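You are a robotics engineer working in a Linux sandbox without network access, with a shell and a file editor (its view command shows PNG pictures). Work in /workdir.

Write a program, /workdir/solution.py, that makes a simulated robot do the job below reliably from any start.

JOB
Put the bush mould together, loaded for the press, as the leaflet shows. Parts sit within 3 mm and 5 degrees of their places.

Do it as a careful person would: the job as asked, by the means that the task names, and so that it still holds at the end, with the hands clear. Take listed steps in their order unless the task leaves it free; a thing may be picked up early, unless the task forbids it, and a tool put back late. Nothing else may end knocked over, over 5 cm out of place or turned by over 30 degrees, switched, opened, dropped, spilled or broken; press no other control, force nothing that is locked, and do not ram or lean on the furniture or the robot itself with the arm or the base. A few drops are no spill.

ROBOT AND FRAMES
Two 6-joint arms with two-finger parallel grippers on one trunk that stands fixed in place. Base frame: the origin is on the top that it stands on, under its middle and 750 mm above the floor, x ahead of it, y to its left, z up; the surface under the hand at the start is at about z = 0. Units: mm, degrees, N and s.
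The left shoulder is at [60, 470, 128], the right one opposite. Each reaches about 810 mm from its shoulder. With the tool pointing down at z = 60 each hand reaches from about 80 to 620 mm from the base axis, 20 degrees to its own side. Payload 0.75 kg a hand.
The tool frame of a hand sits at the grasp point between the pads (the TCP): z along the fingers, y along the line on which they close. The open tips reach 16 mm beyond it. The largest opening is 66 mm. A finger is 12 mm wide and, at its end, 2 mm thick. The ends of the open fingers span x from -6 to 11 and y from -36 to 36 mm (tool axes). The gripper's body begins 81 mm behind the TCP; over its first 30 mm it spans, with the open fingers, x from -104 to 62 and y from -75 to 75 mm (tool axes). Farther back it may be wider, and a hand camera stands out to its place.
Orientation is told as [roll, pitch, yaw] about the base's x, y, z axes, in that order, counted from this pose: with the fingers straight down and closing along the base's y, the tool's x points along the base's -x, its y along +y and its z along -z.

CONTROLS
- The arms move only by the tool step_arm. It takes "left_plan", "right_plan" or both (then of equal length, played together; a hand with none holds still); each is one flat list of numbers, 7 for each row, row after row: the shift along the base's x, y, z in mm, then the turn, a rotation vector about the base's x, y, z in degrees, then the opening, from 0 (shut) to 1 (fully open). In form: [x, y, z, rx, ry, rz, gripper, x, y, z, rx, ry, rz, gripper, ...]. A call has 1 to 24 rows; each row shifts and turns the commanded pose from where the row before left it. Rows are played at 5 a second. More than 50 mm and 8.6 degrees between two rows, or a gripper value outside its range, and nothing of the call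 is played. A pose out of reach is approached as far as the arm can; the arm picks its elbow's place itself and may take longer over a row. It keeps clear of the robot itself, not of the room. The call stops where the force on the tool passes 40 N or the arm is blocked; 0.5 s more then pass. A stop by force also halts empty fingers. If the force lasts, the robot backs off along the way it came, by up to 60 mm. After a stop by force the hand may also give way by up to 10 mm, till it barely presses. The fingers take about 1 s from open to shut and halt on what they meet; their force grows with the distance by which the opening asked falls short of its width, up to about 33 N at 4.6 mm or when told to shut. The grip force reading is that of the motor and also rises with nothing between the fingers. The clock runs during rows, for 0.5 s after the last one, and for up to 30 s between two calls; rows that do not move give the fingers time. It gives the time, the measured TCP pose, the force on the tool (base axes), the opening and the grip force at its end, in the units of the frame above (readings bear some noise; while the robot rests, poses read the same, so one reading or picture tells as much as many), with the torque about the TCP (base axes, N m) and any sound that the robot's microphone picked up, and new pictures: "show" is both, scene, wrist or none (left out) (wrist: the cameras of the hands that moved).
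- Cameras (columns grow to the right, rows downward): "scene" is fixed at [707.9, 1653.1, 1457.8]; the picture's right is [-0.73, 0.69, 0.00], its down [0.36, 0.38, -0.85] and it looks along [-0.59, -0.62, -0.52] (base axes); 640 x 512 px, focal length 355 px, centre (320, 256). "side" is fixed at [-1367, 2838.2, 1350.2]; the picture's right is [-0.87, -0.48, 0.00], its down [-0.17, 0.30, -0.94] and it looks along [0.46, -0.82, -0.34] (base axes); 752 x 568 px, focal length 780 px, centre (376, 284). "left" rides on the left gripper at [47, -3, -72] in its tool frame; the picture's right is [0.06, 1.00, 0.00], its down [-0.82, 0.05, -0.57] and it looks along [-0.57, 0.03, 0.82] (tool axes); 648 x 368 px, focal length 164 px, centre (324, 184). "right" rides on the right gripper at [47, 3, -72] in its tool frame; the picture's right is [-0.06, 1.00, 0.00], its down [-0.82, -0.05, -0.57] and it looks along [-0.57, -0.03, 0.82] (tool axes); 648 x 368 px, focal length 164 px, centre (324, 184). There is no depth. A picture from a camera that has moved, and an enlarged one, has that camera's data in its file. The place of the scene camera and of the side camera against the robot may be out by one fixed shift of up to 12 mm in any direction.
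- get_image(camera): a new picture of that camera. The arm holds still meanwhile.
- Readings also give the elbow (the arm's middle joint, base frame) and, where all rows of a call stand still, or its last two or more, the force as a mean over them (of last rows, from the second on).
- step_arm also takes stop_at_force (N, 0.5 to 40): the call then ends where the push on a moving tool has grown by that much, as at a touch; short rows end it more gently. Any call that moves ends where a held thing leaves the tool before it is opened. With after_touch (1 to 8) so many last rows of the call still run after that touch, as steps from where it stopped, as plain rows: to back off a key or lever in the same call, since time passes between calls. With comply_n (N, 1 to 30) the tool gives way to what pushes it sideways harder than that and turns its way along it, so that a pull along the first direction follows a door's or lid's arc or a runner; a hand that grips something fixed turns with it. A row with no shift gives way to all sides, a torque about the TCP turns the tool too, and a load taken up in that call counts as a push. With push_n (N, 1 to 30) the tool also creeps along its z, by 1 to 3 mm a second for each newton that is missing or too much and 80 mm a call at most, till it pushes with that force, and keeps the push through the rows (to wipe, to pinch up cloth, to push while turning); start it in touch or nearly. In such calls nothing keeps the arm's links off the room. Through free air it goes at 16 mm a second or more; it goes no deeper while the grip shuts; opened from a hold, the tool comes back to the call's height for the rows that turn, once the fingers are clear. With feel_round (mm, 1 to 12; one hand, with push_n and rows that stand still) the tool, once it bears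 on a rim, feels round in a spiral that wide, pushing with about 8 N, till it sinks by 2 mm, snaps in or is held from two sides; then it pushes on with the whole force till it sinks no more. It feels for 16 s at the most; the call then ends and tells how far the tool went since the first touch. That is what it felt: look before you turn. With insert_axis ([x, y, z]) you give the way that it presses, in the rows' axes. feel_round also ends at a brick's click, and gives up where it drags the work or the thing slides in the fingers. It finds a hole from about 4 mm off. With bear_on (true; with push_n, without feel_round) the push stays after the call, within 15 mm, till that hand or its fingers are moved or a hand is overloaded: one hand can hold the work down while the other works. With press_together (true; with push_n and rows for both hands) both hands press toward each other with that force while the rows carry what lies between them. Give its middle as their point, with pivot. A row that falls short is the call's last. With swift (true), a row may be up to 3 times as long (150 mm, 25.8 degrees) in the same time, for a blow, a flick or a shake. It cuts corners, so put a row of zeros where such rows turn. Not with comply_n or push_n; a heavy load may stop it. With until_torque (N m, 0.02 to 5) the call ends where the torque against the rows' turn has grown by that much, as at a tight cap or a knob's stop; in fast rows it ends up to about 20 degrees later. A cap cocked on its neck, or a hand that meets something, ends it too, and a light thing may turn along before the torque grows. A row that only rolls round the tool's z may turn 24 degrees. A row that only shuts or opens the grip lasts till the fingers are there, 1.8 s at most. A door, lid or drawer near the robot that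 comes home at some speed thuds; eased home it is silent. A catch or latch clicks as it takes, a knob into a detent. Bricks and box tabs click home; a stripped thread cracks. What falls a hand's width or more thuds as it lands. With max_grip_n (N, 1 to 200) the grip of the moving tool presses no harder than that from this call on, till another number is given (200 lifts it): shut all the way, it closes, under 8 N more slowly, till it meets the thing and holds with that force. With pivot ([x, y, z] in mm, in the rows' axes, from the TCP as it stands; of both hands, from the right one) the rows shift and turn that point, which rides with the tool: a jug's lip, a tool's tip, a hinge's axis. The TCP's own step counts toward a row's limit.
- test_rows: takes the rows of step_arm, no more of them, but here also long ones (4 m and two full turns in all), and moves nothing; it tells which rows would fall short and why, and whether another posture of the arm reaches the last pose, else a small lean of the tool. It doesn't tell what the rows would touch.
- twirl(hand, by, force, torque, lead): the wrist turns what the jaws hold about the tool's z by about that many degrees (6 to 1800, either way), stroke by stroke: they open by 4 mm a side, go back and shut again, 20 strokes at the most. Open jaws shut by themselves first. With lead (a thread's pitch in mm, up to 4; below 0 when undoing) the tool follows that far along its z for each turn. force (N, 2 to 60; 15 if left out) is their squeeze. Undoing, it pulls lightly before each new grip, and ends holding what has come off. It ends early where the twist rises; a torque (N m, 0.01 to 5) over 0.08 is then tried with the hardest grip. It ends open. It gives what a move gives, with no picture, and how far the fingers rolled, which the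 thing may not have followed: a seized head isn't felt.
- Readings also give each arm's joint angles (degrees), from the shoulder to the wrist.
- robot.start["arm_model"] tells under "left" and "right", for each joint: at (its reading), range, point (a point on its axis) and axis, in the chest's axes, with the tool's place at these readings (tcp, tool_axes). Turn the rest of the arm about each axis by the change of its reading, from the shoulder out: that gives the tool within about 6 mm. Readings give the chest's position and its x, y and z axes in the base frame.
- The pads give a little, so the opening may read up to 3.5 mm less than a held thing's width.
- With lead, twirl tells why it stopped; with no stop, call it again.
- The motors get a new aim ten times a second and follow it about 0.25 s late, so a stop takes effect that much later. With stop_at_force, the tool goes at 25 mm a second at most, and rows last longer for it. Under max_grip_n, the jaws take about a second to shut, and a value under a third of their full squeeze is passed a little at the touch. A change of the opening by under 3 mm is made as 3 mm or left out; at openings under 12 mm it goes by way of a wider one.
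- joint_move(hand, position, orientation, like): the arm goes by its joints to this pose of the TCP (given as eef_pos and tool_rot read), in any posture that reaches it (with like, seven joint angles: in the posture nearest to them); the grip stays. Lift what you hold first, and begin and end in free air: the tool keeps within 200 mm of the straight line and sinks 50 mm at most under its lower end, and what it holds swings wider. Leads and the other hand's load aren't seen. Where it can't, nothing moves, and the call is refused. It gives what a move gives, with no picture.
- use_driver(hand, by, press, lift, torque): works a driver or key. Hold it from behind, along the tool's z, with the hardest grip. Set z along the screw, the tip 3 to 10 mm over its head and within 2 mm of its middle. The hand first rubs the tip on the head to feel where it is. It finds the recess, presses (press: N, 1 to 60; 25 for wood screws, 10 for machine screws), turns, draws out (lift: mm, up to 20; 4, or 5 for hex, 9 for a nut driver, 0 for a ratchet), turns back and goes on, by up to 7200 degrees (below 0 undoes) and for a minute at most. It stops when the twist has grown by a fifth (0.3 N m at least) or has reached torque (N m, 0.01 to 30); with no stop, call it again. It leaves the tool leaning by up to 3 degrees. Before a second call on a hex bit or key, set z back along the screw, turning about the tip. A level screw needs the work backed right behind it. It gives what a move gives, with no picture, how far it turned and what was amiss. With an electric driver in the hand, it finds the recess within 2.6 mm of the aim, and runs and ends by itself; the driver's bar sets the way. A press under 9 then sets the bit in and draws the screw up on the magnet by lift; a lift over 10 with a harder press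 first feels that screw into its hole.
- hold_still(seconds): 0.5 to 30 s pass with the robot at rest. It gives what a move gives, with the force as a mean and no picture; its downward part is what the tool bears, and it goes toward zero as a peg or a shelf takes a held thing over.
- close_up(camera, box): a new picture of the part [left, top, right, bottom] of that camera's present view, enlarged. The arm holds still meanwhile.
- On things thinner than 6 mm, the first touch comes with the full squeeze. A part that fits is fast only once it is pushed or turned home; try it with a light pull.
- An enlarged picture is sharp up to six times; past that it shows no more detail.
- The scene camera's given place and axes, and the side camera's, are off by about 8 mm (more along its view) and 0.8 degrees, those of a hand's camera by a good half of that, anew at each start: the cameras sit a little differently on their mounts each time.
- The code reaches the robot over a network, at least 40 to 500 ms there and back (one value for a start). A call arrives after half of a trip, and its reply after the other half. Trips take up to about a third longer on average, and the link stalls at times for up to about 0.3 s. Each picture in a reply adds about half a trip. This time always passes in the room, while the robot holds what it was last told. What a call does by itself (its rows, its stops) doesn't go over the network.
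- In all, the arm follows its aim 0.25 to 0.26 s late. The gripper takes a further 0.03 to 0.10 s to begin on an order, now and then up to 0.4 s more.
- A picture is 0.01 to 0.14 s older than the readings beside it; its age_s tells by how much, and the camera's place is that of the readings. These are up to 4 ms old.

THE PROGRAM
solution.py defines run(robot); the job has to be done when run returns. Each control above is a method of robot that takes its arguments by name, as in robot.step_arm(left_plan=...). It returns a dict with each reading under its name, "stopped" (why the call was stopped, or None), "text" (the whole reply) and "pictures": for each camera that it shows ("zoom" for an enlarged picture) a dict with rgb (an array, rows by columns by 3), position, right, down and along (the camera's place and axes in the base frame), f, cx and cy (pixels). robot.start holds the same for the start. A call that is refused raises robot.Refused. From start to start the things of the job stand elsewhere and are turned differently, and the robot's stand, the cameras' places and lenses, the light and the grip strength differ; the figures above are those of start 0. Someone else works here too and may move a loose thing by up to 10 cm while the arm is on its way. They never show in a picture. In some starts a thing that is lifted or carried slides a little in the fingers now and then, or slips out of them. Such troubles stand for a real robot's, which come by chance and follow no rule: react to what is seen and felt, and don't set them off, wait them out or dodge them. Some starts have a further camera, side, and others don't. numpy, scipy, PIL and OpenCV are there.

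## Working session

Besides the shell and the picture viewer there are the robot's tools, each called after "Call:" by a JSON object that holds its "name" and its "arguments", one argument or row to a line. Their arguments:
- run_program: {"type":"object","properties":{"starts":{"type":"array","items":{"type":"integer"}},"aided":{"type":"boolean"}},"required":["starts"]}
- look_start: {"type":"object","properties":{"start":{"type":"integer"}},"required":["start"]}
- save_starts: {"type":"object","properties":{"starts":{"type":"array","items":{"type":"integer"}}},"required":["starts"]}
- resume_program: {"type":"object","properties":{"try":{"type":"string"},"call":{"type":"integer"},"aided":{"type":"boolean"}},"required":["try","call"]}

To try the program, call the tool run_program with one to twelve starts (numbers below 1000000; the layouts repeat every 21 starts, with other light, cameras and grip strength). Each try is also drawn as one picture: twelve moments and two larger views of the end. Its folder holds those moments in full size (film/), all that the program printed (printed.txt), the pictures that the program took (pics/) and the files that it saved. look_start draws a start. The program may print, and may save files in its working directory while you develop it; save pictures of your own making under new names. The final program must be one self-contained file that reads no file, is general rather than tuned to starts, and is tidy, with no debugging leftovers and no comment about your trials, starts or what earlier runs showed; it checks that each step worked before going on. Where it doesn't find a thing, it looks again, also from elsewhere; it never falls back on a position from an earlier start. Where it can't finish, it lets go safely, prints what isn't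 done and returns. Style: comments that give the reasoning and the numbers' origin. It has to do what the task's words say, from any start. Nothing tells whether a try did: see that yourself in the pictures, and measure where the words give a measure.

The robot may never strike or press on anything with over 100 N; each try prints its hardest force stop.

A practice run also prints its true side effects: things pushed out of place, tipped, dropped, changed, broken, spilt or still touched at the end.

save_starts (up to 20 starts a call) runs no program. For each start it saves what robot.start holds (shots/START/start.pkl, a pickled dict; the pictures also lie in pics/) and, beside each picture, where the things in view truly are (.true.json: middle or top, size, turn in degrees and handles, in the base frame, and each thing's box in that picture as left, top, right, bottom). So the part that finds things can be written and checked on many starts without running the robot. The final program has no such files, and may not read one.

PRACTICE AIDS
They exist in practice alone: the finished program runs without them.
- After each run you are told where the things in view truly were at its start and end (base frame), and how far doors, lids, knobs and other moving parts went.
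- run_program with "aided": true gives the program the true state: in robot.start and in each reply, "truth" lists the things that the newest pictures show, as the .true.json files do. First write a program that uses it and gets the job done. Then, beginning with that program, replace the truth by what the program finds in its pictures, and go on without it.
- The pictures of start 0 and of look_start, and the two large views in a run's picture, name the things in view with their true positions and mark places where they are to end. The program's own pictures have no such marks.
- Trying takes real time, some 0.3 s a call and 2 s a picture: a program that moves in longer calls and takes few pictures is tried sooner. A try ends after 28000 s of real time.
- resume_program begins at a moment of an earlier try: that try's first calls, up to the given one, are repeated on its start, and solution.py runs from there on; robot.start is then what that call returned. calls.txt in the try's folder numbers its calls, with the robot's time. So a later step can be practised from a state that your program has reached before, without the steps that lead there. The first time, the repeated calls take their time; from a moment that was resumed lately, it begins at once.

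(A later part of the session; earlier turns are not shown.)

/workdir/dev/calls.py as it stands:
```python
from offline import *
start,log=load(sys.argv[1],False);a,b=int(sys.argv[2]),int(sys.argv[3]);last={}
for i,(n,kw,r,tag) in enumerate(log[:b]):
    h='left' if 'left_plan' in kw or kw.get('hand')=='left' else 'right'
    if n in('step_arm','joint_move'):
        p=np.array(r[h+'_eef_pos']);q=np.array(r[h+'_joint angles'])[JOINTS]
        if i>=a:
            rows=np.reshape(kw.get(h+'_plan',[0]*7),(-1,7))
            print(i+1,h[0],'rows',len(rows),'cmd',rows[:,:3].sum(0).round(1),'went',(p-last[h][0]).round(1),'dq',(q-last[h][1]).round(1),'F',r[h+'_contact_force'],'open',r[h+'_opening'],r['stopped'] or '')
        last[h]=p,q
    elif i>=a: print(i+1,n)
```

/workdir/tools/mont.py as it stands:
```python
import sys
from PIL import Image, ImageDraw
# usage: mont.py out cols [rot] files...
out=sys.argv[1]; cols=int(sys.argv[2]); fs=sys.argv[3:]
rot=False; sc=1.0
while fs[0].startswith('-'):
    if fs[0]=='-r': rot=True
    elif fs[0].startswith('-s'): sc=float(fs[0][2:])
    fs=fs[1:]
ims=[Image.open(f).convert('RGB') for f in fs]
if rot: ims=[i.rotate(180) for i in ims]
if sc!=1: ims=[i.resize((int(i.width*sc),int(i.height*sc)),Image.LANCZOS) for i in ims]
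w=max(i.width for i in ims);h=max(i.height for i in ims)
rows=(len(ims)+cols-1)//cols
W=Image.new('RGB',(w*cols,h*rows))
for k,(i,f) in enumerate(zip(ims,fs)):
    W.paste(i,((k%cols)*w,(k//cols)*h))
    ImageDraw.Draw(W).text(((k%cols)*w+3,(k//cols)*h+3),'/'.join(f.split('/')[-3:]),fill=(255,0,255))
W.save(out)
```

```bash
cd /workdir; for s in 5 7; do echo == $s; grep -v "step off\|slide z" runs/015_start$s/printed.txt | cut -c1-900 | head -48; done
```

```text
== 5
[  41  103s] calibrated [256.5  15.8] -80.4 [[1.4, 0.4, -0.2, -4.8, -1.1, 4.9, -0.1, 0.1, -0.1, 4.9, -4.8, -0.5, 0.0, -0.1, -0.1, -0.4, -1.7, -0.1], [0.5, 0.5, 0.1, -1.7, -1.3, -0.6, 0.3, 0.1, -0.0, -1.4, 1.4, -2.5, 0.0, -0.2, 0.0, 0.4, 1.7, 0.4]]
[  66  167s] stock: missing [] [256.7  15.6] [('pin block', [391, 26, 11]), ('leaflet', [471, 26, 0]), ('leaflet', [447, 728, 0]), ('cavity plate', [102, -189, 13]), ('pot plate', [242, -270, 11]), ('plunger plate', [375, -248, 11]), ('rubber charge', [93, 164, 7]), ('rubber charge', [40, 322, 6]), ('outer shell', [95, 254, 13]), ('outer shell', [263, 286, 13]), ('outer shell', [406, 248, 12]), ('inner tube', [297, 355, 12]), ('inner tube', [251, 179, 13]), ('inner tube', [275, 224, 12]), ('guide pin', [405, 130, 50]), ('guide pin', [377, -76, 49]), ('core pin', [320, 210, 20]), ('core pin', [142, 39, 22]), ('core pin', [518, -276, 21])]
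[  66  167s] PLAN guide pin 86.0 right from [377. -76.] ease 21.2/21.2 lean 0 
[  69  184s]   look [-0.4  0.2  0.2] deg [-0.2 -0.8  0.1] mm #0 merits 0.63/103
[  76  191s]   picked: opening 15.1 off [-0.4  0.2  0. ] deg [-0.9  0.3 -4.4] mm
[  78  197s]   in hand [ 0.1  0.2 -0. ] deg [-0.1 -0.2 -0. ] mm
[  78  197s]   aim: base [-0.4 -0.8 -0.2] deg [ 0.3  0.9 -1.9] mm #1 merits 0.63/105 0.72/132 0.72/132 [62. 20. 83.  1. 78. -7.]
[  86  209s]   enter: True
[  89  214s]   lower: True [-0.3 -0.2 -0.6] deg [-0.6  0.4  0.9] mm F [ 0.3 -1.7  7. ]
[  94  221s]   SITS guide pin [-0.3 -0.1 -0. ] deg [0.  0.1 0.4] mm home 0.68 raised 0.69
[  94  221s]        #2 merits 0.73/126 0.73/126 0.68/94
[  94  221s] PLAN guide pin -86.0 left from [405. 130.] ease 21.2/21.2 lean 0 
[  97  227s]   look [-0.  -0.   0.1] deg [ 0.4 -0.2 -0.9] mm #3 merits 0.64/103
[ 103  234s]   picked: opening 15.1 off [-0.   0.1  0. ] deg [0.4 0.  0.5] mm
[ 105  240s]   in hand [-0.2 -0.1  0. ] deg [-0.4  0.2 -0.1] mm
[ 105  240s]   aim: base [ 0.2 -0.  -0. ] deg [ 0.4 -0.4 -0.3] mm #4 merits 0.66/107 0.69/135 0.69/135 [62. 13. 94.  5. 75. -7.]
[ 110  247s]   enter: True
[ 112  250s]   lower: True [-0.1  0.  -0. ] deg [-0.2  0.3 -0.2] mm F [ 1.  -1.3  1.9]
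[ 117  259s]   SITS guide pin [-0.6  0.1 -0. ] deg [-0.1  0.4  0.8] mm home 0.72 raised 0.73
[ 117  259s]        #5 merits 0.68/109 0.68/110 0.72/96
[ 117  260s] PLAN core pin 47.0 left from [320. 210.] ease 20.7/21.1 lean 10 
[ 119  263s]   look [ 0.1  0.2 -0. ] deg [ 0.5 -0.1  0.7] mm #6 merits 0.75/153
[ 127  271s]   picked: opening 10.5 off [ 0.2 -0.4 -0.2] deg [-1.8 -0.1 -1.3] mm
[ 129  278s]   in hand [-0.1  0.   0. ] deg [ 0.5  0.1 -0.1] mm
[ 129  278s]   aim: base [-0.  -0.1 -0. ] deg [-0.4  0.1 -0.1] mm #7 merits 0.63/96 0.74/81 0.73/78 [ 65.  33.  70.   7.  69. -20.]
[ 139  293s]   enter: True
[ 143  300s]   lower: True [0.1 0.  0.3] deg [ 0.   0.4 -0.4] mm F [-0.1 -0.6  7. ]
[ 148  309s]   SITS core pin [-0.3 -0.3  0. ] deg [0.1 0.1 0.4] mm home 0.73 raised 0.74
[ 148  309s]        #8 merits 0.59/51 0.59/51 0.73/103
[ 148  310s] PLAN core pin 0.0 right from [142.  39.] ease 21.2/21.3 lean 0 
[ 151  317s]   look [-0.   0.2 -0. ] deg [-0.6  0.8 -1.6] mm #9 merits 0.68/153
[ 157  323s]   picked: opening 10.7 off [ 0.  -0.3 -0.1] deg [-0.4 -0.  -0.7] mm
[ 158  326s]   ! travel the right arm was stopped: stopped in row 7 (right hand): the held thing left the tool; the commanded pose is now the measured one 
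[ 158  326s]   ! aim the right arm was stopped: stopped in row 7 (right hand): the held thing left the tool; the commanded pose is now the measured one 
[ 158  326s]   ! fill the right arm was stopped: stopped in row 7 (right hand): the held thing left the tool; the commanded pose is now the measured one 
Trying again: the right arm was stopped: stopped in row 7 (right hand): the held thing left the tool; the commanded pose is now the measured one.
[ 158  326s]   ! fill the fingers stand 0.0 mm apart, so they don't hold the core pin 
Trying again: the fingers stand 0.0 mm apart, so they don't hold the core pin.
[ 185  381s] stock: missing [] [256.4  15.6] [('pin block', [390, 27, 10]), ('leaflet', [470, 26, 2]), ('cavity plate', [102, -189, 13]), ('pot plate', [243, -270, 10]), ('plunger plate', [375, -248, 11]), ('rubber charge', [93, 163, 7]), ('rubber charge', [40, 322, 6]), ('outer shell', [262, 286, 13]), ('outer shell', [406, 248, 12]), ('outer shell', [95, 254, 12]), ('inner tube', [297, 355, 12]), ('inner tube', [275, 224, 12]), ('inner tube', [251, 180, 12]), ('core pin', [516, -276, 20]), ('core pin', [175, 53, 5], 'lying')]
[ 185  381s] PLAN core pin 0.0 right from [ 516. -276.] ease 21.2/21.3 lean 0 
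[ 188  399s]   look [-0.1  0.6  0. ] deg [ 0.6  0.2 -0.9] mm #10 merits 0.65/153
[ 195  406s]   picked: opening 10.5 off [-0.4  0.3 -0.2] deg [ 1.1  0.1 -0.1] mm
[ 198  415s]   in hand [ 0.2 -0.2 -0. ] deg [-0.2 -0.1  0.2] mm
[ 198  415s]   aim: base [ 0.1  0.1 -0.1] deg [0.1 0.4 0.3] mm #11 merits 0.60/100 0.70/191 0.72/79 [68. 37. 63.  2. 81. -1.]
[ 205  425s]   enter: True
[ 208  429s]   lower: True [ 0.4 -0.  -0.3] deg [-0.4 -0.  -1.1] mm F [-0.5 -0.3  6.8]
[ 213  437s]   SITS core pin [-0.4  0.5 -0. ] deg [-0.1  0.1  0.5] mm home 0.64 raised 0.65
[ 213  437s]        #12 merits 0.64/56 0.64/57 0.64/103
== 7
[  41   94s] calibrated [298.2  18.8] -92.6 [[-1.0, 0.3, -0.2, 3.7, 1.0, 1.7, -0.1, 0.0, -0.2, -4.1, -0.8, -1.8, -0.2, -0.2, 0.1, 0.9, 1.5, -0.2], [0.7, 0.3, -1.0, -2.3, 1.5, -1.4, -0.2, 0.5, 0.1, 1.7, -2.7, -2.3, 0.0, 0.4, 0.1, -0.9, -1.5, -0.6]]
[  66  155s] stock: missing [] [298.7  19.2] [('pin block', [406, -16, 12]), ('leaflet', [501, -51, 2]), ('leaflet', [496, 679, 0]), ('cavity plate', [63, -146, 13]), ('pot plate', [308, -291, 10]), ('plunger plate', [432, -299, 11]), ('rubber charge', [191, 215, 7]), ('rubber charge', [418, 308, 6]), ('outer shell', [152, -40, 13]), ('outer shell', [191, 53, 13]), ('outer shell', [302, 242, 13]), ('inner tube', [187, 142, 13]), ('inner tube', [335, 170, 13]), ('inner tube', [425, 138, 12]), ('guide pin', [413, -120, 51]), ('guide pin', [400, 86, 50]), ('core pin', [244, -127, 21]), ('core pin', [468, -81, 21]), ('core pin', [591, -312, 6], 'lying')]
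[  66  156s] PLAN guide pin 86.0 right from [ 413. -120.] ease 21.2/21.2 lean 0 
[  69  172s]   look [-0.1  0.1  0. ] deg [ 0.4  0.6 -1.3] mm #0 merits 0.64/103
[  76  179s]   picked: opening 15.0 off [-0.7 -0.1 -0. ] deg [-0.2  0.4 -1.7] mm
[  78  184s]   in hand [ 0.5 -0.   0. ] deg [-0.4 -0.3  0.2] mm
[  78  184s]   aim: base [-0.5 -0.2 -0.1] deg [-0.  -0.  -0.4] mm #1 merits 0.65/101 0.74/140 0.74/140 [59. 23. 78.  1. 78.  4.]
[  89  197s]   enter: True
[  92  201s]   lower: True [-0.1 -0.5 -0.5] deg [-0.1  1.9  1.3] mm F [ 4.7  6.7 -0.5]
[  97  208s]   SITS guide pin [-0.4 -0.4  0. ] deg [-0.   0.2  0.6] mm home 0.70 raised 0.71
[  97  208s]        #2 merits 0.75/115 0.75/115 0.70/95
[  97  208s] PLAN guide pin -86.0 left from [400.  86.] ease 20.9/21.2 lean 0 
[ 100  214s]   look [ 0.2 -0.  -0. ] deg [-0.4  0.5 -0.1] mm #3 merits 0.66/103
[ 106  220s]   picked: opening 15.0 off [-0.3  0.2  0.2] deg [0.1 0.2 0.1] mm
[ 108  224s]   in hand [ 0.1  0.4 -0. ] deg [ 0.3  0.  -0.4] mm
[ 108  224s]   aim: base [-0.1 -0.7  0. ] deg [-0.1 -0.8 -0.8] mm #4 merits 0.69/105 0.74/100 0.74/100 [57. 18. 86. -3. 75.  7.]
[ 114  233s]   enter: True
[ 116  235s]   lower: True [-0.1 -0.4 -0.3] deg [-0.4 -0.4  1.1] mm F [ 0.8 -1.2  8.6]
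[ 121  242s]   SITS guide pin [-0.3  0.2 -0. ] deg [0.1 0.2 0.5] mm home 0.73 raised 0.74
[ 121  242s]        #5 merits 0.68/127 0.68/126 0.73/96
[ 121  243s] PLAN core pin 47.0 right from [468. -81.] ease 19.9/19.9 lean 10 
[ 124  249s]   look [-0.1  0.1  0. ] deg [ 0.2  0.4 -0.1] mm #6 merits 0.72/154
[ 131  255s]   picked: opening 10.6 off [-0.1  0.1 -0.1] deg [ 0.2  0.  -1.5] mm
[ 134  267s]   in hand [ 0.  -0.1 -0. ] deg [-0.5  0.  -0. ] mm
[ 134  267s]   aim: base [-0.1 -0.2 -0. ] deg [-0.5 -0.7 -0.1] mm #7 merits 0.57/99 0.76/84 0.74/79 [ 63.  39.  61.  -2.  88. 157.]
[ 139  274s]   enter: True
[ 143  280s]   lower: True [-0.4 -0.3 -0.3] deg [-0.2 -0.3  0.1] mm F [-1.4 -4.8  5.9]
[ 149  289s]   SITS core pin [-0.4  0.1 -0. ] deg [-0.1  0.1  0.3] mm home 0.70 raised 0.70
[ 149  289s]        #8 merits 0.68/69 0.67/64 0.70/104
[ 149  289s] PLAN core pin 0.0 right from [ 244. -127.] ease 20.7/20.1 lean 0 
[ 151  292s]   look [-0.3  0.3 -0. ] deg [ 0.4  0.7 -0.3] mm #9 merits 0.66/153
[ 157  298s]   picked: opening 10.4 off [ 0.1  0.2 -0.1] deg [-0.1 -0.   0.1] mm
[ 160  306s]   in hand [-0.2 -0.1  0. ] deg [-0.4  0.1  0.5] mm
[ 160  307s]   aim: base [-0.3  0.1 -0.1] deg [-0.6 -0.4  0.3] mm #10 merits 0.54/91 0.79/172 0.76/88 [63. 43. 52.  2. 84.  8.]
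[ 167  316s]   enter: True
[ 168  317s]   lower: True [-0.2 -0.1  0.3] deg [-0.2  0.2 -1.4] mm F [3.1 5.5 6.9]
[ 173  323s]   SITS core pin [-1.1  0.3 -0. ] deg [-0.2  0.5  1.3] mm home 0.64 raised 0.69
[ 173  323s]        #11 merits 0.64/61 0.64/61 0.64/106
[ 173  323s]   ! plan neither arm can bring a core pin to its place 
[ 173  323s]   ! fill neither arm can bring a core pin to its place 
Trying again: neither arm can bring a core pin to its place.
[ 173  324s]   ! plan neither arm can bring a core pin to its place 
[ 173  324s]   ! fill neither arm can bring a core pin to its place 
Trying again: neither arm can bring a core pin to its place.
[ 173  324s]   ! plan neither arm can bring a core pin to its place 
[ 173  324s]   ! fill neither arm can bring a core pin to its place 
Trying again: neither arm can bring a core pin to its place.
[ 173  324s]   ! plan neither arm can bring a core pin to its place 
```

```bash
cd /workdir; grep -v "step off\|slide z\|picked\|  look\|lower:\|^\[.*\]        #" runs/015_start12/printed.txt | cut -c1-700 | head -150
```

```text
[  41  101s] calibrated [291.6  21. ] -90.2 [[0.8, 0.4, -0.5, -1.9, -0.6, -1.2, 0.3, -0.1, 0.2, 3.3, -3.6, -2.3, -0.1, 0.1, -0.1, -1.0, 1.1, -0.3], [-1.1, -0.0, -0.0, 3.1, 0.2, 3.4, -0.5, 0.3, 0.1, 1.5, 5.3, 0.7, 0.1, -0.0, -0.1, 1.0, -1.1, -0.1]]
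[  66  161s] stock: missing [] [291.7  21.2] [('pin block', [448, 26, 11]), ('leaflet', [513, 29, 1]), ('leaflet', [500, 732, 0]), ('cavity plate', [237, -229, 13]), ('pot plate', [326, -262, 10]), ('plunger plate', [420, -240, 11]), ('rubber charge', [362, 277, 6]), ('rubber charge', [514, 328, 6]), ('outer shell', [170, 26, 13]), ('outer shell', [249, 332, 13]), ('outer shell', [352, 194, 13]), ('inner tube', [210, 224, 13]), ('inner tube', [381, 31, 13]), ('inner tube', [150, 131, 13]), ('guide pin', [451, 129, 51]), ('guide pin', [445, -79, 51]), ('core pin', [505, -219, 21]), ('core pin', [52, 184, 22]), ('core pin', [69, -155, 21])]
[  66  162s] PLAN guide pin 86.0 left from [451. 129.] ease 19.6/18.9 lean 10 
[  77  191s]   in hand [-0.5  0.1  0.1] deg [-0.   0.5  0. ] mm
[  77  191s]   aim: base [-0.  -0.1 -0. ] deg [-0.9  0.2 -0.2] mm #1 merits 0.66/105 0.78/114 0.76/114 [66. 44. 42.  2. 85. -8.]
[  83  199s]   enter: True
[  89  207s]   SITS guide pin [ 0.2 -0.1  0. ] deg [ 0.3 -0.  -0.2] mm home 0.68 raised 0.70
[  89  208s] PLAN guide pin -86.0 right from [445. -79.] ease 19.0/18.8 lean 20 
[ 102  229s]   in hand [-0.6  0.2  0.2] deg [-0.3  0.2 -0.1] mm
[ 102  229s]   aim: base [0.  0.  0.1] deg [-0.3 -0.8  0.2] mm #4 merits 0.67/101 0.83/117 0.83/117 [ 68.  45.  41.   1.  73. -12.]
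[ 108  238s]   enter: True
[ 115  249s]   SITS guide pin [-0.   0.2  0. ] deg [-0.3 -0.1 -0.2] mm home 0.67 raised 0.68
[ 115  251s] PLAN core pin 47.0 left from [ 52. 184.] ease 20.7/21.1 lean 10 
[ 127  274s]   in hand [ 0.3 -0.  -0. ] deg [-0.3 -0.  -0.8] mm
[ 127  274s]   aim: base [ 0.1 -0.3  0.1] deg [-0.5 -0.3  0.3] mm #7 merits 0.62/104 0.77/81 0.75/79 [ 62.  36.  66.   7.  70. -27.]
[ 133  283s]   enter: True
[ 139  293s]   SITS core pin [-0.3 -0.4  0. ] deg [0.1 0.1 0.4] mm home 0.70 raised 0.72
[ 139  294s] PLAN core pin 0.0 right from [  69. -155.] ease 20.7/20.2 lean 0 
[ 152  318s]   in hand [-0.3  0.1 -0. ] deg [-0.3 -0.   0.1] mm
[ 152  318s]   aim: base [ 0.2 -0.1  0.1] deg [-0.2  0.1  0.3] mm #10 merits 0.59/96 0.72/205 0.73/93 [66. 43. 52. -4. 85.  2.]
[ 161  332s]   enter: True
[ 167  341s]   SITS core pin [-0.4  0.3 -0. ] deg [0.1 0.2 0.4] mm home 0.71 raised 0.72
[ 167  342s] PLAN core pin -47.0 right from [ 505. -219.] ease 19.7/19.5 lean 10 
[ 179  364s]   in hand [ 0.3  0.  -0.1] deg [ 0.1 -0.1 -0.9] mm
[ 179  364s]   aim: base [-0.1  0.1 -0. ] deg [-0.2 -0.3  0.1] mm #13 merits 0.64/111 0.77/120 0.75/69 [ 67.  46.  47.   1.  78. -28.]
[ 183  370s]   enter: True
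[ 191  382s]   SITS core pin [-0.   0.2  0. ] deg [-0.2 -0.1 -0.2] mm home 0.69 raised 0.70
[ 191  383s] PLAN inner tube 47.0 left from [210. 224.] ease 19.9/18.6 lean 0 
[ 203  408s]   in hand [ 0.1 -0.1  0. ] deg [-0.2  0.   0.5] mm
[ 203  408s]   aim: base [-0.2  0.   0. ] deg [-0.9  0.1 -0.4] mm #16 merits 0.64/233 0.74/251 0.72/66 [ 64.  42.  53.   2.  86. 156.]
[ 213  424s]   enter: True
[ 223  444s]   SITS inner tube [ 0.3 -0.1  0. ] deg [ 0.4  0.2 -0.2] mm home 0.74 raised 0.78
[ 223  444s] PLAN inner tube 0.0 left from [150. 131.] ease 21.3/21.2 lean 0 
[ 234  463s]   in hand [ 0.2 -0.1  0. ] deg [0.3 0.  0.7] mm
[ 234  463s]   aim: base [0.2 0.1 0.1] deg [-0.4 -0.2  0.5] mm #19 merits 0.62/232 0.67/254 0.76/96 [62. 33. 68.  2. 80.  4.]
[ 246  483s]   enter: True
[ 254  498s]   SITS inner tube [-0.1  0.2 -0. ] deg [0.2 0.3 0.1] mm home 0.74 raised 0.74
[ 254  499s] PLAN inner tube -47.0 left from [381.  31.] ease 20.1/20.1 lean 0 
[ 256  503s]   ! look_at the inner tube isn't where it was #21 merits 0.04/273
[ 256  503s]   ! pick the inner tube isn't where it was 
[ 256  503s]   ! fill the inner tube isn't where it was 
Trying again: the inner tube isn't where it was.
[ 281  551s] stock: missing [] [291.7  21.1] [('pin block', [448, 25, 10]), ('leaflet', [513, 30, 1]), ('cavity plate', [237, -229, 12]), ('pot plate', [326, -263, 10]), ('plunger plate', [420, -240, 11]), ('rubber charge', [514, 329, 6]), ('rubber charge', [362, 278, 6]), ('outer shell', [250, 333, 12]), ('outer shell', [170, 26, 13]), ('outer shell', [352, 195, 12]), ('inner tube', [399, -33, 12])]
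[ 281  552s] PLAN inner tube -47.0 right from [399. -33.] ease 19.5/19.3 lean 10 
[ 293  587s]   in hand [ 0.2 -0.1 -0. ] deg [-0.2 -0.1 -0.5] mm
[ 293  587s]   aim: base [-0.3  0.2  0.3] deg [-0.2 -0.1  0.2] mm #23 merits 0.65/219 0.74/337 0.73/65 [ 67.  45.  47.   1.  78. -28.]
[ 300  599s]   enter: True
[ 309  618s]   SITS inner tube [0.3 0.1 0. ] deg [-0.5  0.4 -0.3] mm home 0.74 raised 0.78
[ 309  618s] PLAN cavity plate 0.0 right from [ 237. -229.] ease 19.4/18.8 lean 0 
[ 320  637s]   in hand [-0.2  0.3  0. ] deg [-0.  -0.  -0.3] mm
[ 320  637s]   aim: base [-1.  -2.  -0.6] deg [-0.6  0.2 -0.5] mm #26 merits 0.81/325 0.72/123 [ 74.  35.  54.  -3.  91. -20.]
[ 327  651s]   enter: True
[ 336  678s]   ! look_at_mould the mould isn't where it was #27 merits 0.25/173
[ 336  678s]   ! measure the mould isn't where it was 
[ 336  678s]   ! verify the mould isn't where it was 
[ 336  678s]   ! fill the mould isn't where it was 
Trying again: the mould isn't where it was.
[ 361  745s] stock: missing [] [ 322.8 -244.5] [('pin block', [448, 25, 11]), ('leaflet', [512, 29, 1]), ('pot plate', [360, -465, 10]), ('plunger plate', [424, -242, 11]), ('rubber charge', [514, 329, 5]), ('rubber charge', [362, 277, 6]), ('outer shell', [249, 332, 14]), ('outer shell', [352, 195, 14]), ('outer shell', [140, 13, 14])]
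[ 364  763s]   SITS cavity plate [-1.8  0.2 -0. ] deg [-0.4 -0.7 -0. ] mm home 0.77 raised 0.77
[ 364  765s] PLAN outer shell 47.0 right from [140.  13.] ease 21.2/21.1 lean 0 
[ 375  785s]   in hand [ 0.1 -0.3 -0. ] deg [ 0.1 -0.1  0.4] mm
[ 375  785s]   aim: base [ 0.1 -0.2  0. ] deg [0.5 1.5 0.2] mm #30 merits 0.53/314 0.63/275 0.72/99 [ 39.  -3. 120.  -4.  63. -32.]
[ 380  799s]   enter: True
[ 388  839s]   SITS outer shell [-0.2 -0.1 -0. ] deg [-0.  -0.3 -0.2] mm home 0.54 raised 0.57
[ 388  841s] PLAN outer shell 0.0 left from [249. 332.] ease 21.2/21.3 lean 0 RELAY
[ 400  862s]   in hand [-0.  -0.3  0. ] deg [-0.3  0.1  0.3] mm
[ 407  873s]   stood #33 merits 0.57/309
[ 407  874s] PLAN outer shell 0.0 right from [179.   1.] ease 21.2/21.2 lean 0 
[ 418  897s]   in hand [ 0.1 -0.2 -0. ] deg [-0.3 -0.1  0.3] mm
[ 418  897s]   aim: base [ 0.1 -0.8  0.2] deg [1.2 0.8 0.1] mm #35 merits 0.57/306 0.57/769 0.76/152 [ 42.   3. 112.  -3.  64.   2.]
[ 424  915s]   enter: True
[ 432  938s]   SITS outer shell [-0.  -0.4 -0. ] deg [ 0.4  0.  -0.1] mm home 0.59 raised 0.60
[ 432  939s] PLAN outer shell -47.0 left from [352. 195.] ease 21.2/21.2 lean 0 RELAY
[ 445  960s]   in hand [ 0.  -0.2  0. ] deg [-0.4  0.1  0.4] mm
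[ 452  969s]   stood #38 merits 0.57/320
[ 452  969s] PLAN outer shell -47.0 right from [180.  -1.] ease 21.2/21.1 lean 0 
[ 464  991s]   in hand [ 0.1 -0.2 -0. ] deg [-0.2 -0.1  0.3] mm
[ 464  992s]   aim: base [ 0.2 -1.2  0.1] deg [ 0.7  1.1 -0.7] mm #40 merits 0.54/314 0.63/485 0.72/113 [ 45.  12. 101.  -3.  67. -25.]
[ 472 1016s]   enter: True
[ 478 1045s]   SITS outer shell [-0.1 -0.6 -0. ] deg [ 0.1 -0.1  0.1] mm home 0.65 raised 0.64
[ 478 1045s] PLAN pot plate 0.0 right from [ 360. -465.] ease 21.1/21.1 lean 0 
[ 489 1067s]   in hand [0.1 0.3 0.1] deg [-0.3 -0.2 -0.6] mm
[ 489 1068s]   aim: base [ 0.4  0.1 -0. ] deg [0.  0.9 1.2] mm #43 merits 0.79/329 0.65/664 [ 55.  -4. 113.  -3.  71. -15.]
[ 496 1080s]   enter: True
[ 508 1130s]   SITS pot plate [-2.8 -0.   0.2] deg [-0.1 -0.3 -0.2] mm home 0.78 raised 0.78
[ 508 1131s] PLAN rubber charge 27.0 left from [362. 277.] ease 21.2/21.2 lean 0 RELAY
[ 520 1148s]   in hand [ 0.4 -2.9  0.4] deg [-0.3  0.1  1.8] mm
[ 527 1157s]   stood #46 merits 0.67/72
[ 527 1157s] PLAN rubber charge 27.0 right from [180.   0.] ease 21.1/21.1 lean 0 
[ 537 1170s]   ! aim the rubber charge can't reach its place as it sits in the hand 
[ 537 1170s]   ! fill the rubber charge can't reach its place as it sits in the hand 
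Trying again: the rubber charge can't reach its place as it sits in the hand.
[ 539 1175s]   in hand [-0.3 -2.6 -0.3] deg [-0.6 -0.2  2. ] mm
[ 546 1183s]   stood #48 merits 0.67/71
[ 546 1183s] PLAN rubber charge 27.0 right from [180.   1.] ease 21.2/21.1 lean 0 
[ 554 1191s]   ! aim the rubber charge can't reach its place as it sits in the hand 
[ 554 1191s]   ! fill the rubber charge can't reach its place as it sits in the hand 
Trying again: the rubber charge can't reach its place as it sits in the hand.
[ 556 1196s]   in hand [-0.4 -2.5 -0.2] deg [-0.5 -0.2  1.6] mm
[ 563 1204s]   stood #50 merits 0.67/71
[ 563 1204s] PLAN rubber charge 27.0 right from [180.   0.] ease 21.2/21.1 lean 0 
[ 571 1212s]   ! aim the rubber charge can't reach its place as it sits in the hand 
[ 571 1212s]   ! fill the rubber charge can't reach its place as it sits in the hand 
Trying again: the rubber charge can't reach its place as it sits in the hand.
[ 573 1217s]   in hand [-0.4 -2.6 -0.3] deg [-0.6 -0.2  2.1] mm
[ 580 1226s]   stood #52 merits 0.67/71
[ 580 1226s] PLAN rubber charge 27.0 right from [180.   1.] ease 21.2/21.1 lean 0 
[ 588 1235s]   ! aim the rubber charge can't reach its place as it sits in the hand 
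[ 588 1235s]   ! fill the rubber charge can't reach its place as it sits in the hand 
Trying again: the rubber charge can't reach its place as it sits in the hand.
[ 590 1241s]   in hand [-0.4 -2.4 -0.4] deg [-0.6 -0.2  1.5] mm
[ 597 1250s]   stood #54 merits 0.67/71
[ 597 1250s] PLAN rubber charge 27.0 right from [180.  -0.] ease 21.2/21.1 lean 0 
[ 606 1261s]   ! aim the rubber charge can't reach its place as it sits in the hand 
[ 606 1261s]   ! fill the rubber charge can't reach its place as it sits in the hand 
Trying again: the rubber charge can't reach its place as it sits in the hand.
[ 608 1265s]   in hand [-0.4 -2.6 -0.3] deg [-0.6 -0.2  1.7] mm
[ 615 1275s]   stood #56 merits 0.67/72
[ 615 1275s] PLAN rubber charge 27.0 right from [180.  -1.] ease 21.2/21.1 lean 0 
[ 624 1284s]   ! aim the rubber charge can't reach its place as it sits in the hand 
[ 624 1284s]   ! fill the rubber charge can't reach its place as it sits in the hand 
Trying again: the rubber charge can't reach its place as it sits in the hand.
[ 626 1289s]   in hand [-0.4 -2.5 -0.1] deg [-0.7 -0.2  1.9] mm
[ 633 1298s]   stood #58 merits 0.68/71
[ 633 1298s] PLAN rubber charge 27.0 right from [181.  -0.] ease 21.2/21.1 lean 0 
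[ 644 1309s]   ! aim the rubber charge can't reach its place as it sits in the hand 
[ 644 1309s]   ! fill the rubber charge can't reach its place as it sits in the hand 
Trying again: the rubber charge can't reach its place as it sits in the hand.
[ 646 1314s]   in hand [-0.3 -2.6  0.2] deg [-0.8 -0.1  1.9] mm
[ 653 1324s]   stood #60 merits 0.68/70
[ 653 1324s] PLAN rubber charge 27.0 right from [180.   0.] ease 21.2/21.1 lean 0 
[ 663 1339s]   in hand [-0.3 -2.7 -0.2] deg [-0.6 -0.1  1.5] mm
[ 663 1339s]   aim: base [-0.6 -1.6 -0. ] deg [ 0.8  0.3 -0.1] mm #62 merits 0.63/72 0.76/142 0.72/90 [ 40.  -2. 117.  -3.  65. -30.]
[ 671 1351s]   enter: True
[ 676 1360s]   SITS rubber charge [ 6.  -2.5 -2.3] deg [-0.1  4.   2.8] mm home 0.35 raised 0.47
[ 678 1364s]   SITS rubber charge [ 0.1  0.2 -0. ] deg [ 1.4 -1.  -0.8] mm home 0.55 raised 0.57
[ 678 1364s] PLAN rubber charge -27.0 left from [514. 329.] ease 20.1/21.2 lean 0 RELAY
[ 691 1390s]   in hand [ 0.4 -2.9  0.3] deg [-0.5  0.1  1.6] mm
[ 698 1401s]   stood #66 merits 0.68/72
[ 698 1401s] PLAN rubber charge -27.0 right from [179.   1.] ease 21.1/21.1 lean 0 
[ 708 1417s]   ! aim the rubber charge can't reach its place as it sits in the hand 
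[ 708 1417s]   ! fill the rubber charge can't reach its place as it sits in the hand 
Trying again: the rubber charge can't reach its place as it sits in the hand.
[ 710 1424s]   in hand [-0.9 -2.5 -0.1] deg [-0.3 -0.2  2.3] mm
[ 717 1436s]   stood #68 merits 0.67/73
[ 717 1436s] PLAN rubber charge -27.0 right from [179.  -0.] ease 21.2/21.1 lean 0 
[ 728 1449s]   ! aim the rubber charge can't reach its place as it sits in the hand 
[ 728 1449s]   ! fill the rubber charge can't reach its place as it sits in the hand 
Trying again: the rubber charge can't reach its place as it sits in the hand.
[ 730 1454s]   in hand [-0.3 -2.6 -0.3] deg [-0.6 -0.2  1.7] mm
```

```bash
cd /workdir; awk '/PLAN cavity/,/Trying/' runs/015_start12/printed.txt | cut -c1-200; cd dev; python3 calls.py 015_start12 318 340; cd ..;  python3 tools/mont.py /tmp/v.png 2 runs/015_start12/ann/02[5-8]*.jpg
```

```text
[ 309  618s] PLAN cavity plate 0.0 right from [ 237. -229.] ease 19.4/18.8 lean 0 
[ 311  622s]   look [ 0.2 -0.1 -0.1] deg [0.3 1.1 0.1] mm #25 merits 0.80/344
[ 313  624s]     step off 0.42 z 47.2 [-0.  -0.   0.1] deg [-0.4 -0.2  0.5] mm F [1.1 0.6 2.9] 
[ 314  625s]     step off 0.33 z 43.8 [ 0.  -0.1  0.2] deg [0.  0.3 0.1] mm F [-0.9  0.2  2. ] 
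[ 316  627s]     step off 1.75 z 19.8 [-0.5  0.1 -0.4] deg [-0.7 -1.4 -1.3] mm F [0.5 0.4 3. ] 
[ 317  628s]     step off 0.20 z 19.5 [-0.  -0.1  0.1] deg [-0.2 -0.1 -1.7] mm F [0.7 1.5 0.8] 
[ 318  630s]   picked: opening 55.6 off [-0.  -0.   0.1] deg [-0.2  0.  -1.9] mm
[ 320  637s]   in hand [-0.2  0.3  0. ] deg [-0.  -0.  -0.3] mm
[ 320  637s]   aim: base [-1.  -2.  -0.6] deg [-0.6  0.2 -0.5] mm #26 merits 0.81/325 0.72/123 [ 74.  35.  54.  -3.  91. -20.]
[ 323  643s]     step off 1.23 z 119.2 [-0.1 -0.6  0.2] deg [0.3 0.9 1.1] mm F [ 4.7 12.8 -4.1] 
[ 324  644s]     step off 0.72 z 112.6 [-0.2 -0.4  0.1] deg [-0.4 -0.5 -2.6] mm F [ 6.2 15.7 -3.7] 
[ 325  646s]     step off 0.36 z 111.9 [-0.  -0.5  0.1] deg [-0.4 -0.2  1.9] mm F [ 5.8 13.3 -4. ] (0,)
[ 326  648s]     step off 0.64 z 110.0 [-0.  -0.5  0.1] deg [-0.4 -0.6  0.6] mm F [ 2.7  7.3 -5. ] (np.int64(4),)
[ 327  651s]     step off 1.18 z 108.5 [-0.1 -0.5  0.1] deg [-0.5 -1.   1. ] mm F [ 5.1 11.1 -2.4] (np.int64(4),)
[ 327  651s]   enter: True
[ 328  654s]     slide z 105.2 [ 0.5 -0.5  0.1] deg [0.3 0.8 6.7] mm F [ 3.2 10.4  8.1] (0,)
[ 329  657s]     slide z 104.8 [ 0.9 -0.7  0.2] deg [0.2 1.5 9.6] mm F [3.5 8.6 9.2] (0,)
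[ 330  661s]     slide z 104.7 [ 1.1 -0.6  0.2] deg [0.4 1.6 9.8] mm F [-1.1 -3.4  8.5] (4,)
[ 331  664s]     slide z 104.6 [ 1.  -0.6  0.1] deg [0.3 1.7 9.9] mm F [-1.8 -3.6 11.6] (8,)
[ 331  664s]   lower: False [ 0.8 -1.1  0.1] deg [-2.7  1.9 62.4] mm F [-1.8 -3.6 11.6]
[ 336  678s]   ! look_at_mould the mould isn't where it was #27 merits 0.25/173
[ 336  678s]   ! measure the mould isn't where it was 
[ 336  678s]   ! verify the mould isn't where it was 
[ 336  678s]   ! fill the mould isn't where it was 
Trying again: the mould isn't where it was.
319 r rows 24 cmd [-28.7 253.5 134.2] went [-25.3 253.6 123.6] dq [ 18.5  30.8 -74.3   0.1  43.8  21.8] F [-2.9, -9.4, -6.0] open 55.6 
320 get_image
321 r rows 7 cmd [77.7 -1.5 -5.2] went [75.7 -2.6 -5.7] dq [ -6.8   6.4 -10.   -2.4   2.7  -6.7] F [-4.0, -11.6, -8.6] open 55.6 
322 r rows 6 cmd [-2.8  3.4  0.2] went [ -1.6   4.9 -15.1] dq [ 0.4  0.9  1.1 -0.1 -2.2  0.6] F [4.8, 11.9, -3.6] open 55.6 
323 r rows 3 cmd [ 0.9 -3.4 -4. ] went [ 0.4 -2.3 -2.8] dq [ 0.   0.   0.7 -0.4  0.  -0.3] F [4.7, 12.8, -4.1] open 55.6 
324 r rows 3 cmd [-1.3 -0.3 -4.2] went [-0.7 -1.4 -6.7] dq [ 0.  -0.4  1.9  0.1 -1.4  0.1] F [6.2, 15.7, -3.7] open 55.6 
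325 r rows 3 cmd [ 0.3  0.6 -2.6] went [ 0.   0.4 -0.6] dq [-0.1 -0.1  0.4  0.  -0.4  0.1] F [5.8, 13.3, -4.0] open 55.6 
326 r rows 3 cmd [ 0.5 -1.  -7.1] went [-0.1 -0.6 -1.9] dq [ 0.  -0.1  0.5  0.  -0.5  0. ] F [2.7, 7.3, -5.0] open 55.6 
327 r rows 3 cmd [ 0.   0.  -1.9] went [-0.1 -0.3 -1.6] dq [ 0.  -0.1  0.4 -0.1 -0.2  0. ] F [5.1, 11.1, -2.4] open 55.6 
328 r rows 3 cmd [  0.2  -0.1 -20. ] went [ 0.3  0.8 -3.1] dq [ 0.1 -0.4  1.5 -0.2 -1.7  0.1] F [3.2, 10.4, 8.1] open 55.6 
329 r rows 3 cmd [-0.1  0.1 -3.4] went [ 0.   0.8 -0.4] dq [ 0.1 -0.2  0.4  0.  -0.6  0. ] F [3.5, 8.6, 9.2] open 55.6 
330 r rows 3 cmd [-0.5 -1.  -6.9] went [ 0.1  0.1 -0.2] dq [-0.1 -0.2  0.3  0.1 -0.4 -0.1] F [-1.1, -3.4, 8.5] open 55.6 
331 r rows 3 cmd [-0.8 -1.8 -6.6] went [-0.1  0.  -0.1] dq [ 0.   0.2 -0.3  0.   0.3  0.2] F [-1.8, -3.6, 11.6] open 55.6 
332 r rows 2 cmd [ 0.7  2.5 14.9] went [0.1 0.  0. ] dq [ 0.  -0.2  0.3  0.  -0.3 -0.1] F [3.5, 9.6, 8.7] open 55.6 
333 r rows 3 cmd [0. 0. 0.] went [-0.8 -1.8 -1.2] dq [0.  0.1 0.1 0.2 0.4 0. ] F [-1.2, -4.4, 0.1] open 65.7 
334 r rows 6 cmd [-0.2 -0.5 33.4] went [ 0.1 -0.5 31.5] dq [-0.1  0.2 -6.3  0.2  6.4 -0.5] F [-4.0, -10.1, -2.3] open 65.7 
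335 r rows 14 cmd [-64.5 -52.6 -30.7] went [-55.7 -37.3 -21. ] dq [  3.4 -16.6  32.4   2.2 -19.8  52.8] F [12.0, 27.7, 2.7] open 64.0 
336 close_up
337 r rows 18 cmd [ 181.4 -269.7   79.6] went [ 169.4 -285.4   73.1] dq [-31.9 -26.9  26.7 -21.6  -3.   39.8] F [-3.3, -2.5, -0.8] open 65.7 
338 close_up
339 close_up
340 r rows 8 cmd [-9.5  5.4 11.9] went [-9.6  6.2 10.7] dq [ -8.8   5.8 -12.7  21.7  15.4 -20.2] F [-4.8, -2.7, -1.8] open 65.7 
```

View /tmp/v.png

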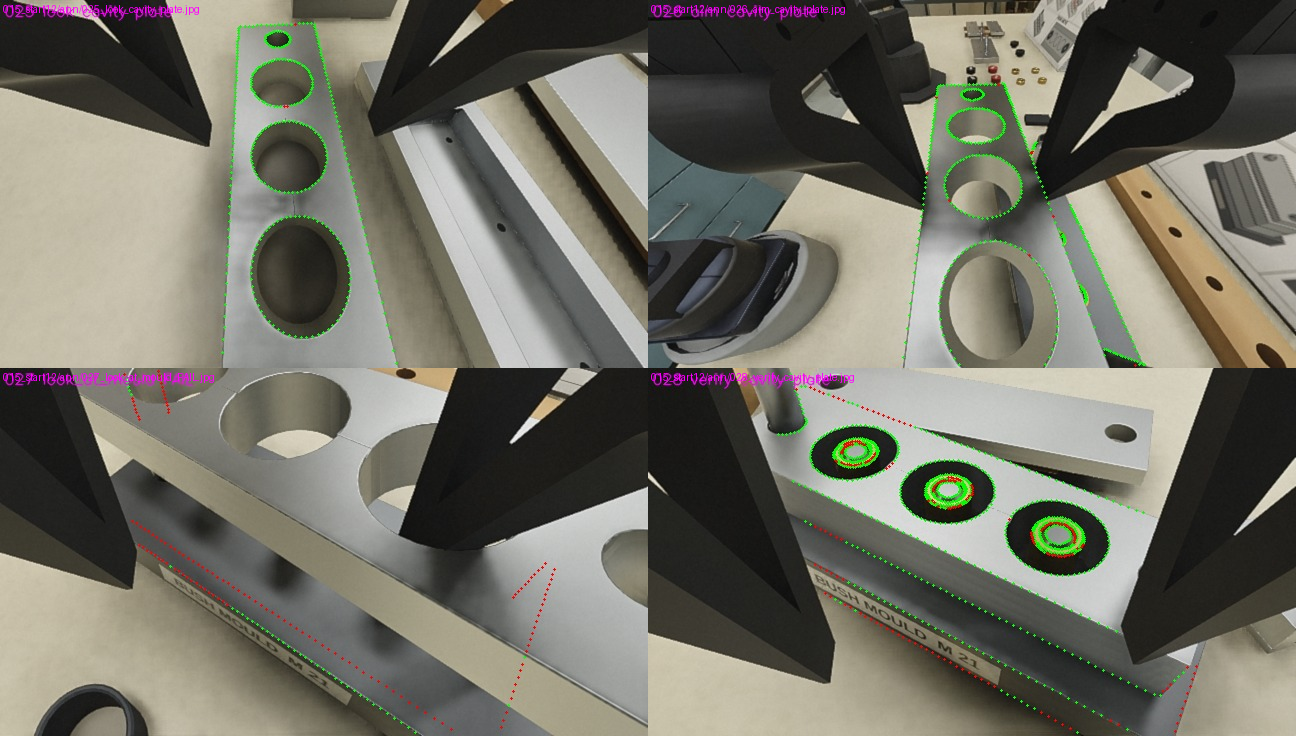

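```bash
cd /workdir; ls runs/015_start12/ann | sed -n '44,48p;62,66p;82,86p'; python3 tools/mont.py /tmp/v.png 2 runs/015_start12/ann/04[3-6]*.jpg runs/015_start12/ann/06[2-4]*.jpg runs/015_start12/ann/08[2-4]*.jpg; ls pics start0/pics; cat start0/pics/000_left.json | head -c 1500
```

```text
043_aim_pot_plate.jpg
044_verify_pot_plate.jpg
045_look_rubber_charge.jpg
046_stand.jpg
047_look_rubber_charge.jpg
061_look_rubber_charge.jpg
062_aim_rubber_charge.jpg
063_verify_rubber_charge.jpg
064_verify_rubber_charge.jpg
065_look_rubber_charge.jpg
081_look_rubber_charge.jpg
082_aim_rubber_charge.jpg
083_verify_rubber_charge.jpg
084_verify_rubber_charge.jpg
pics:

start0/pics:
000_left.json
000_left.png
000_right.json
000_right.png
000_scene.json
000_scene.png
000_side.json
000_side.png
{"position": [292.1, 93.5, 322.2], "right": [-0.0531, 0.9985, 0.0121], "down": [0.8234, 0.037, 0.5662], "along": [0.5649, 0.0401, -0.8242], "f": 163.5, "cx": 324.0, "cy": 184.0, "age_s": 0.028}
```

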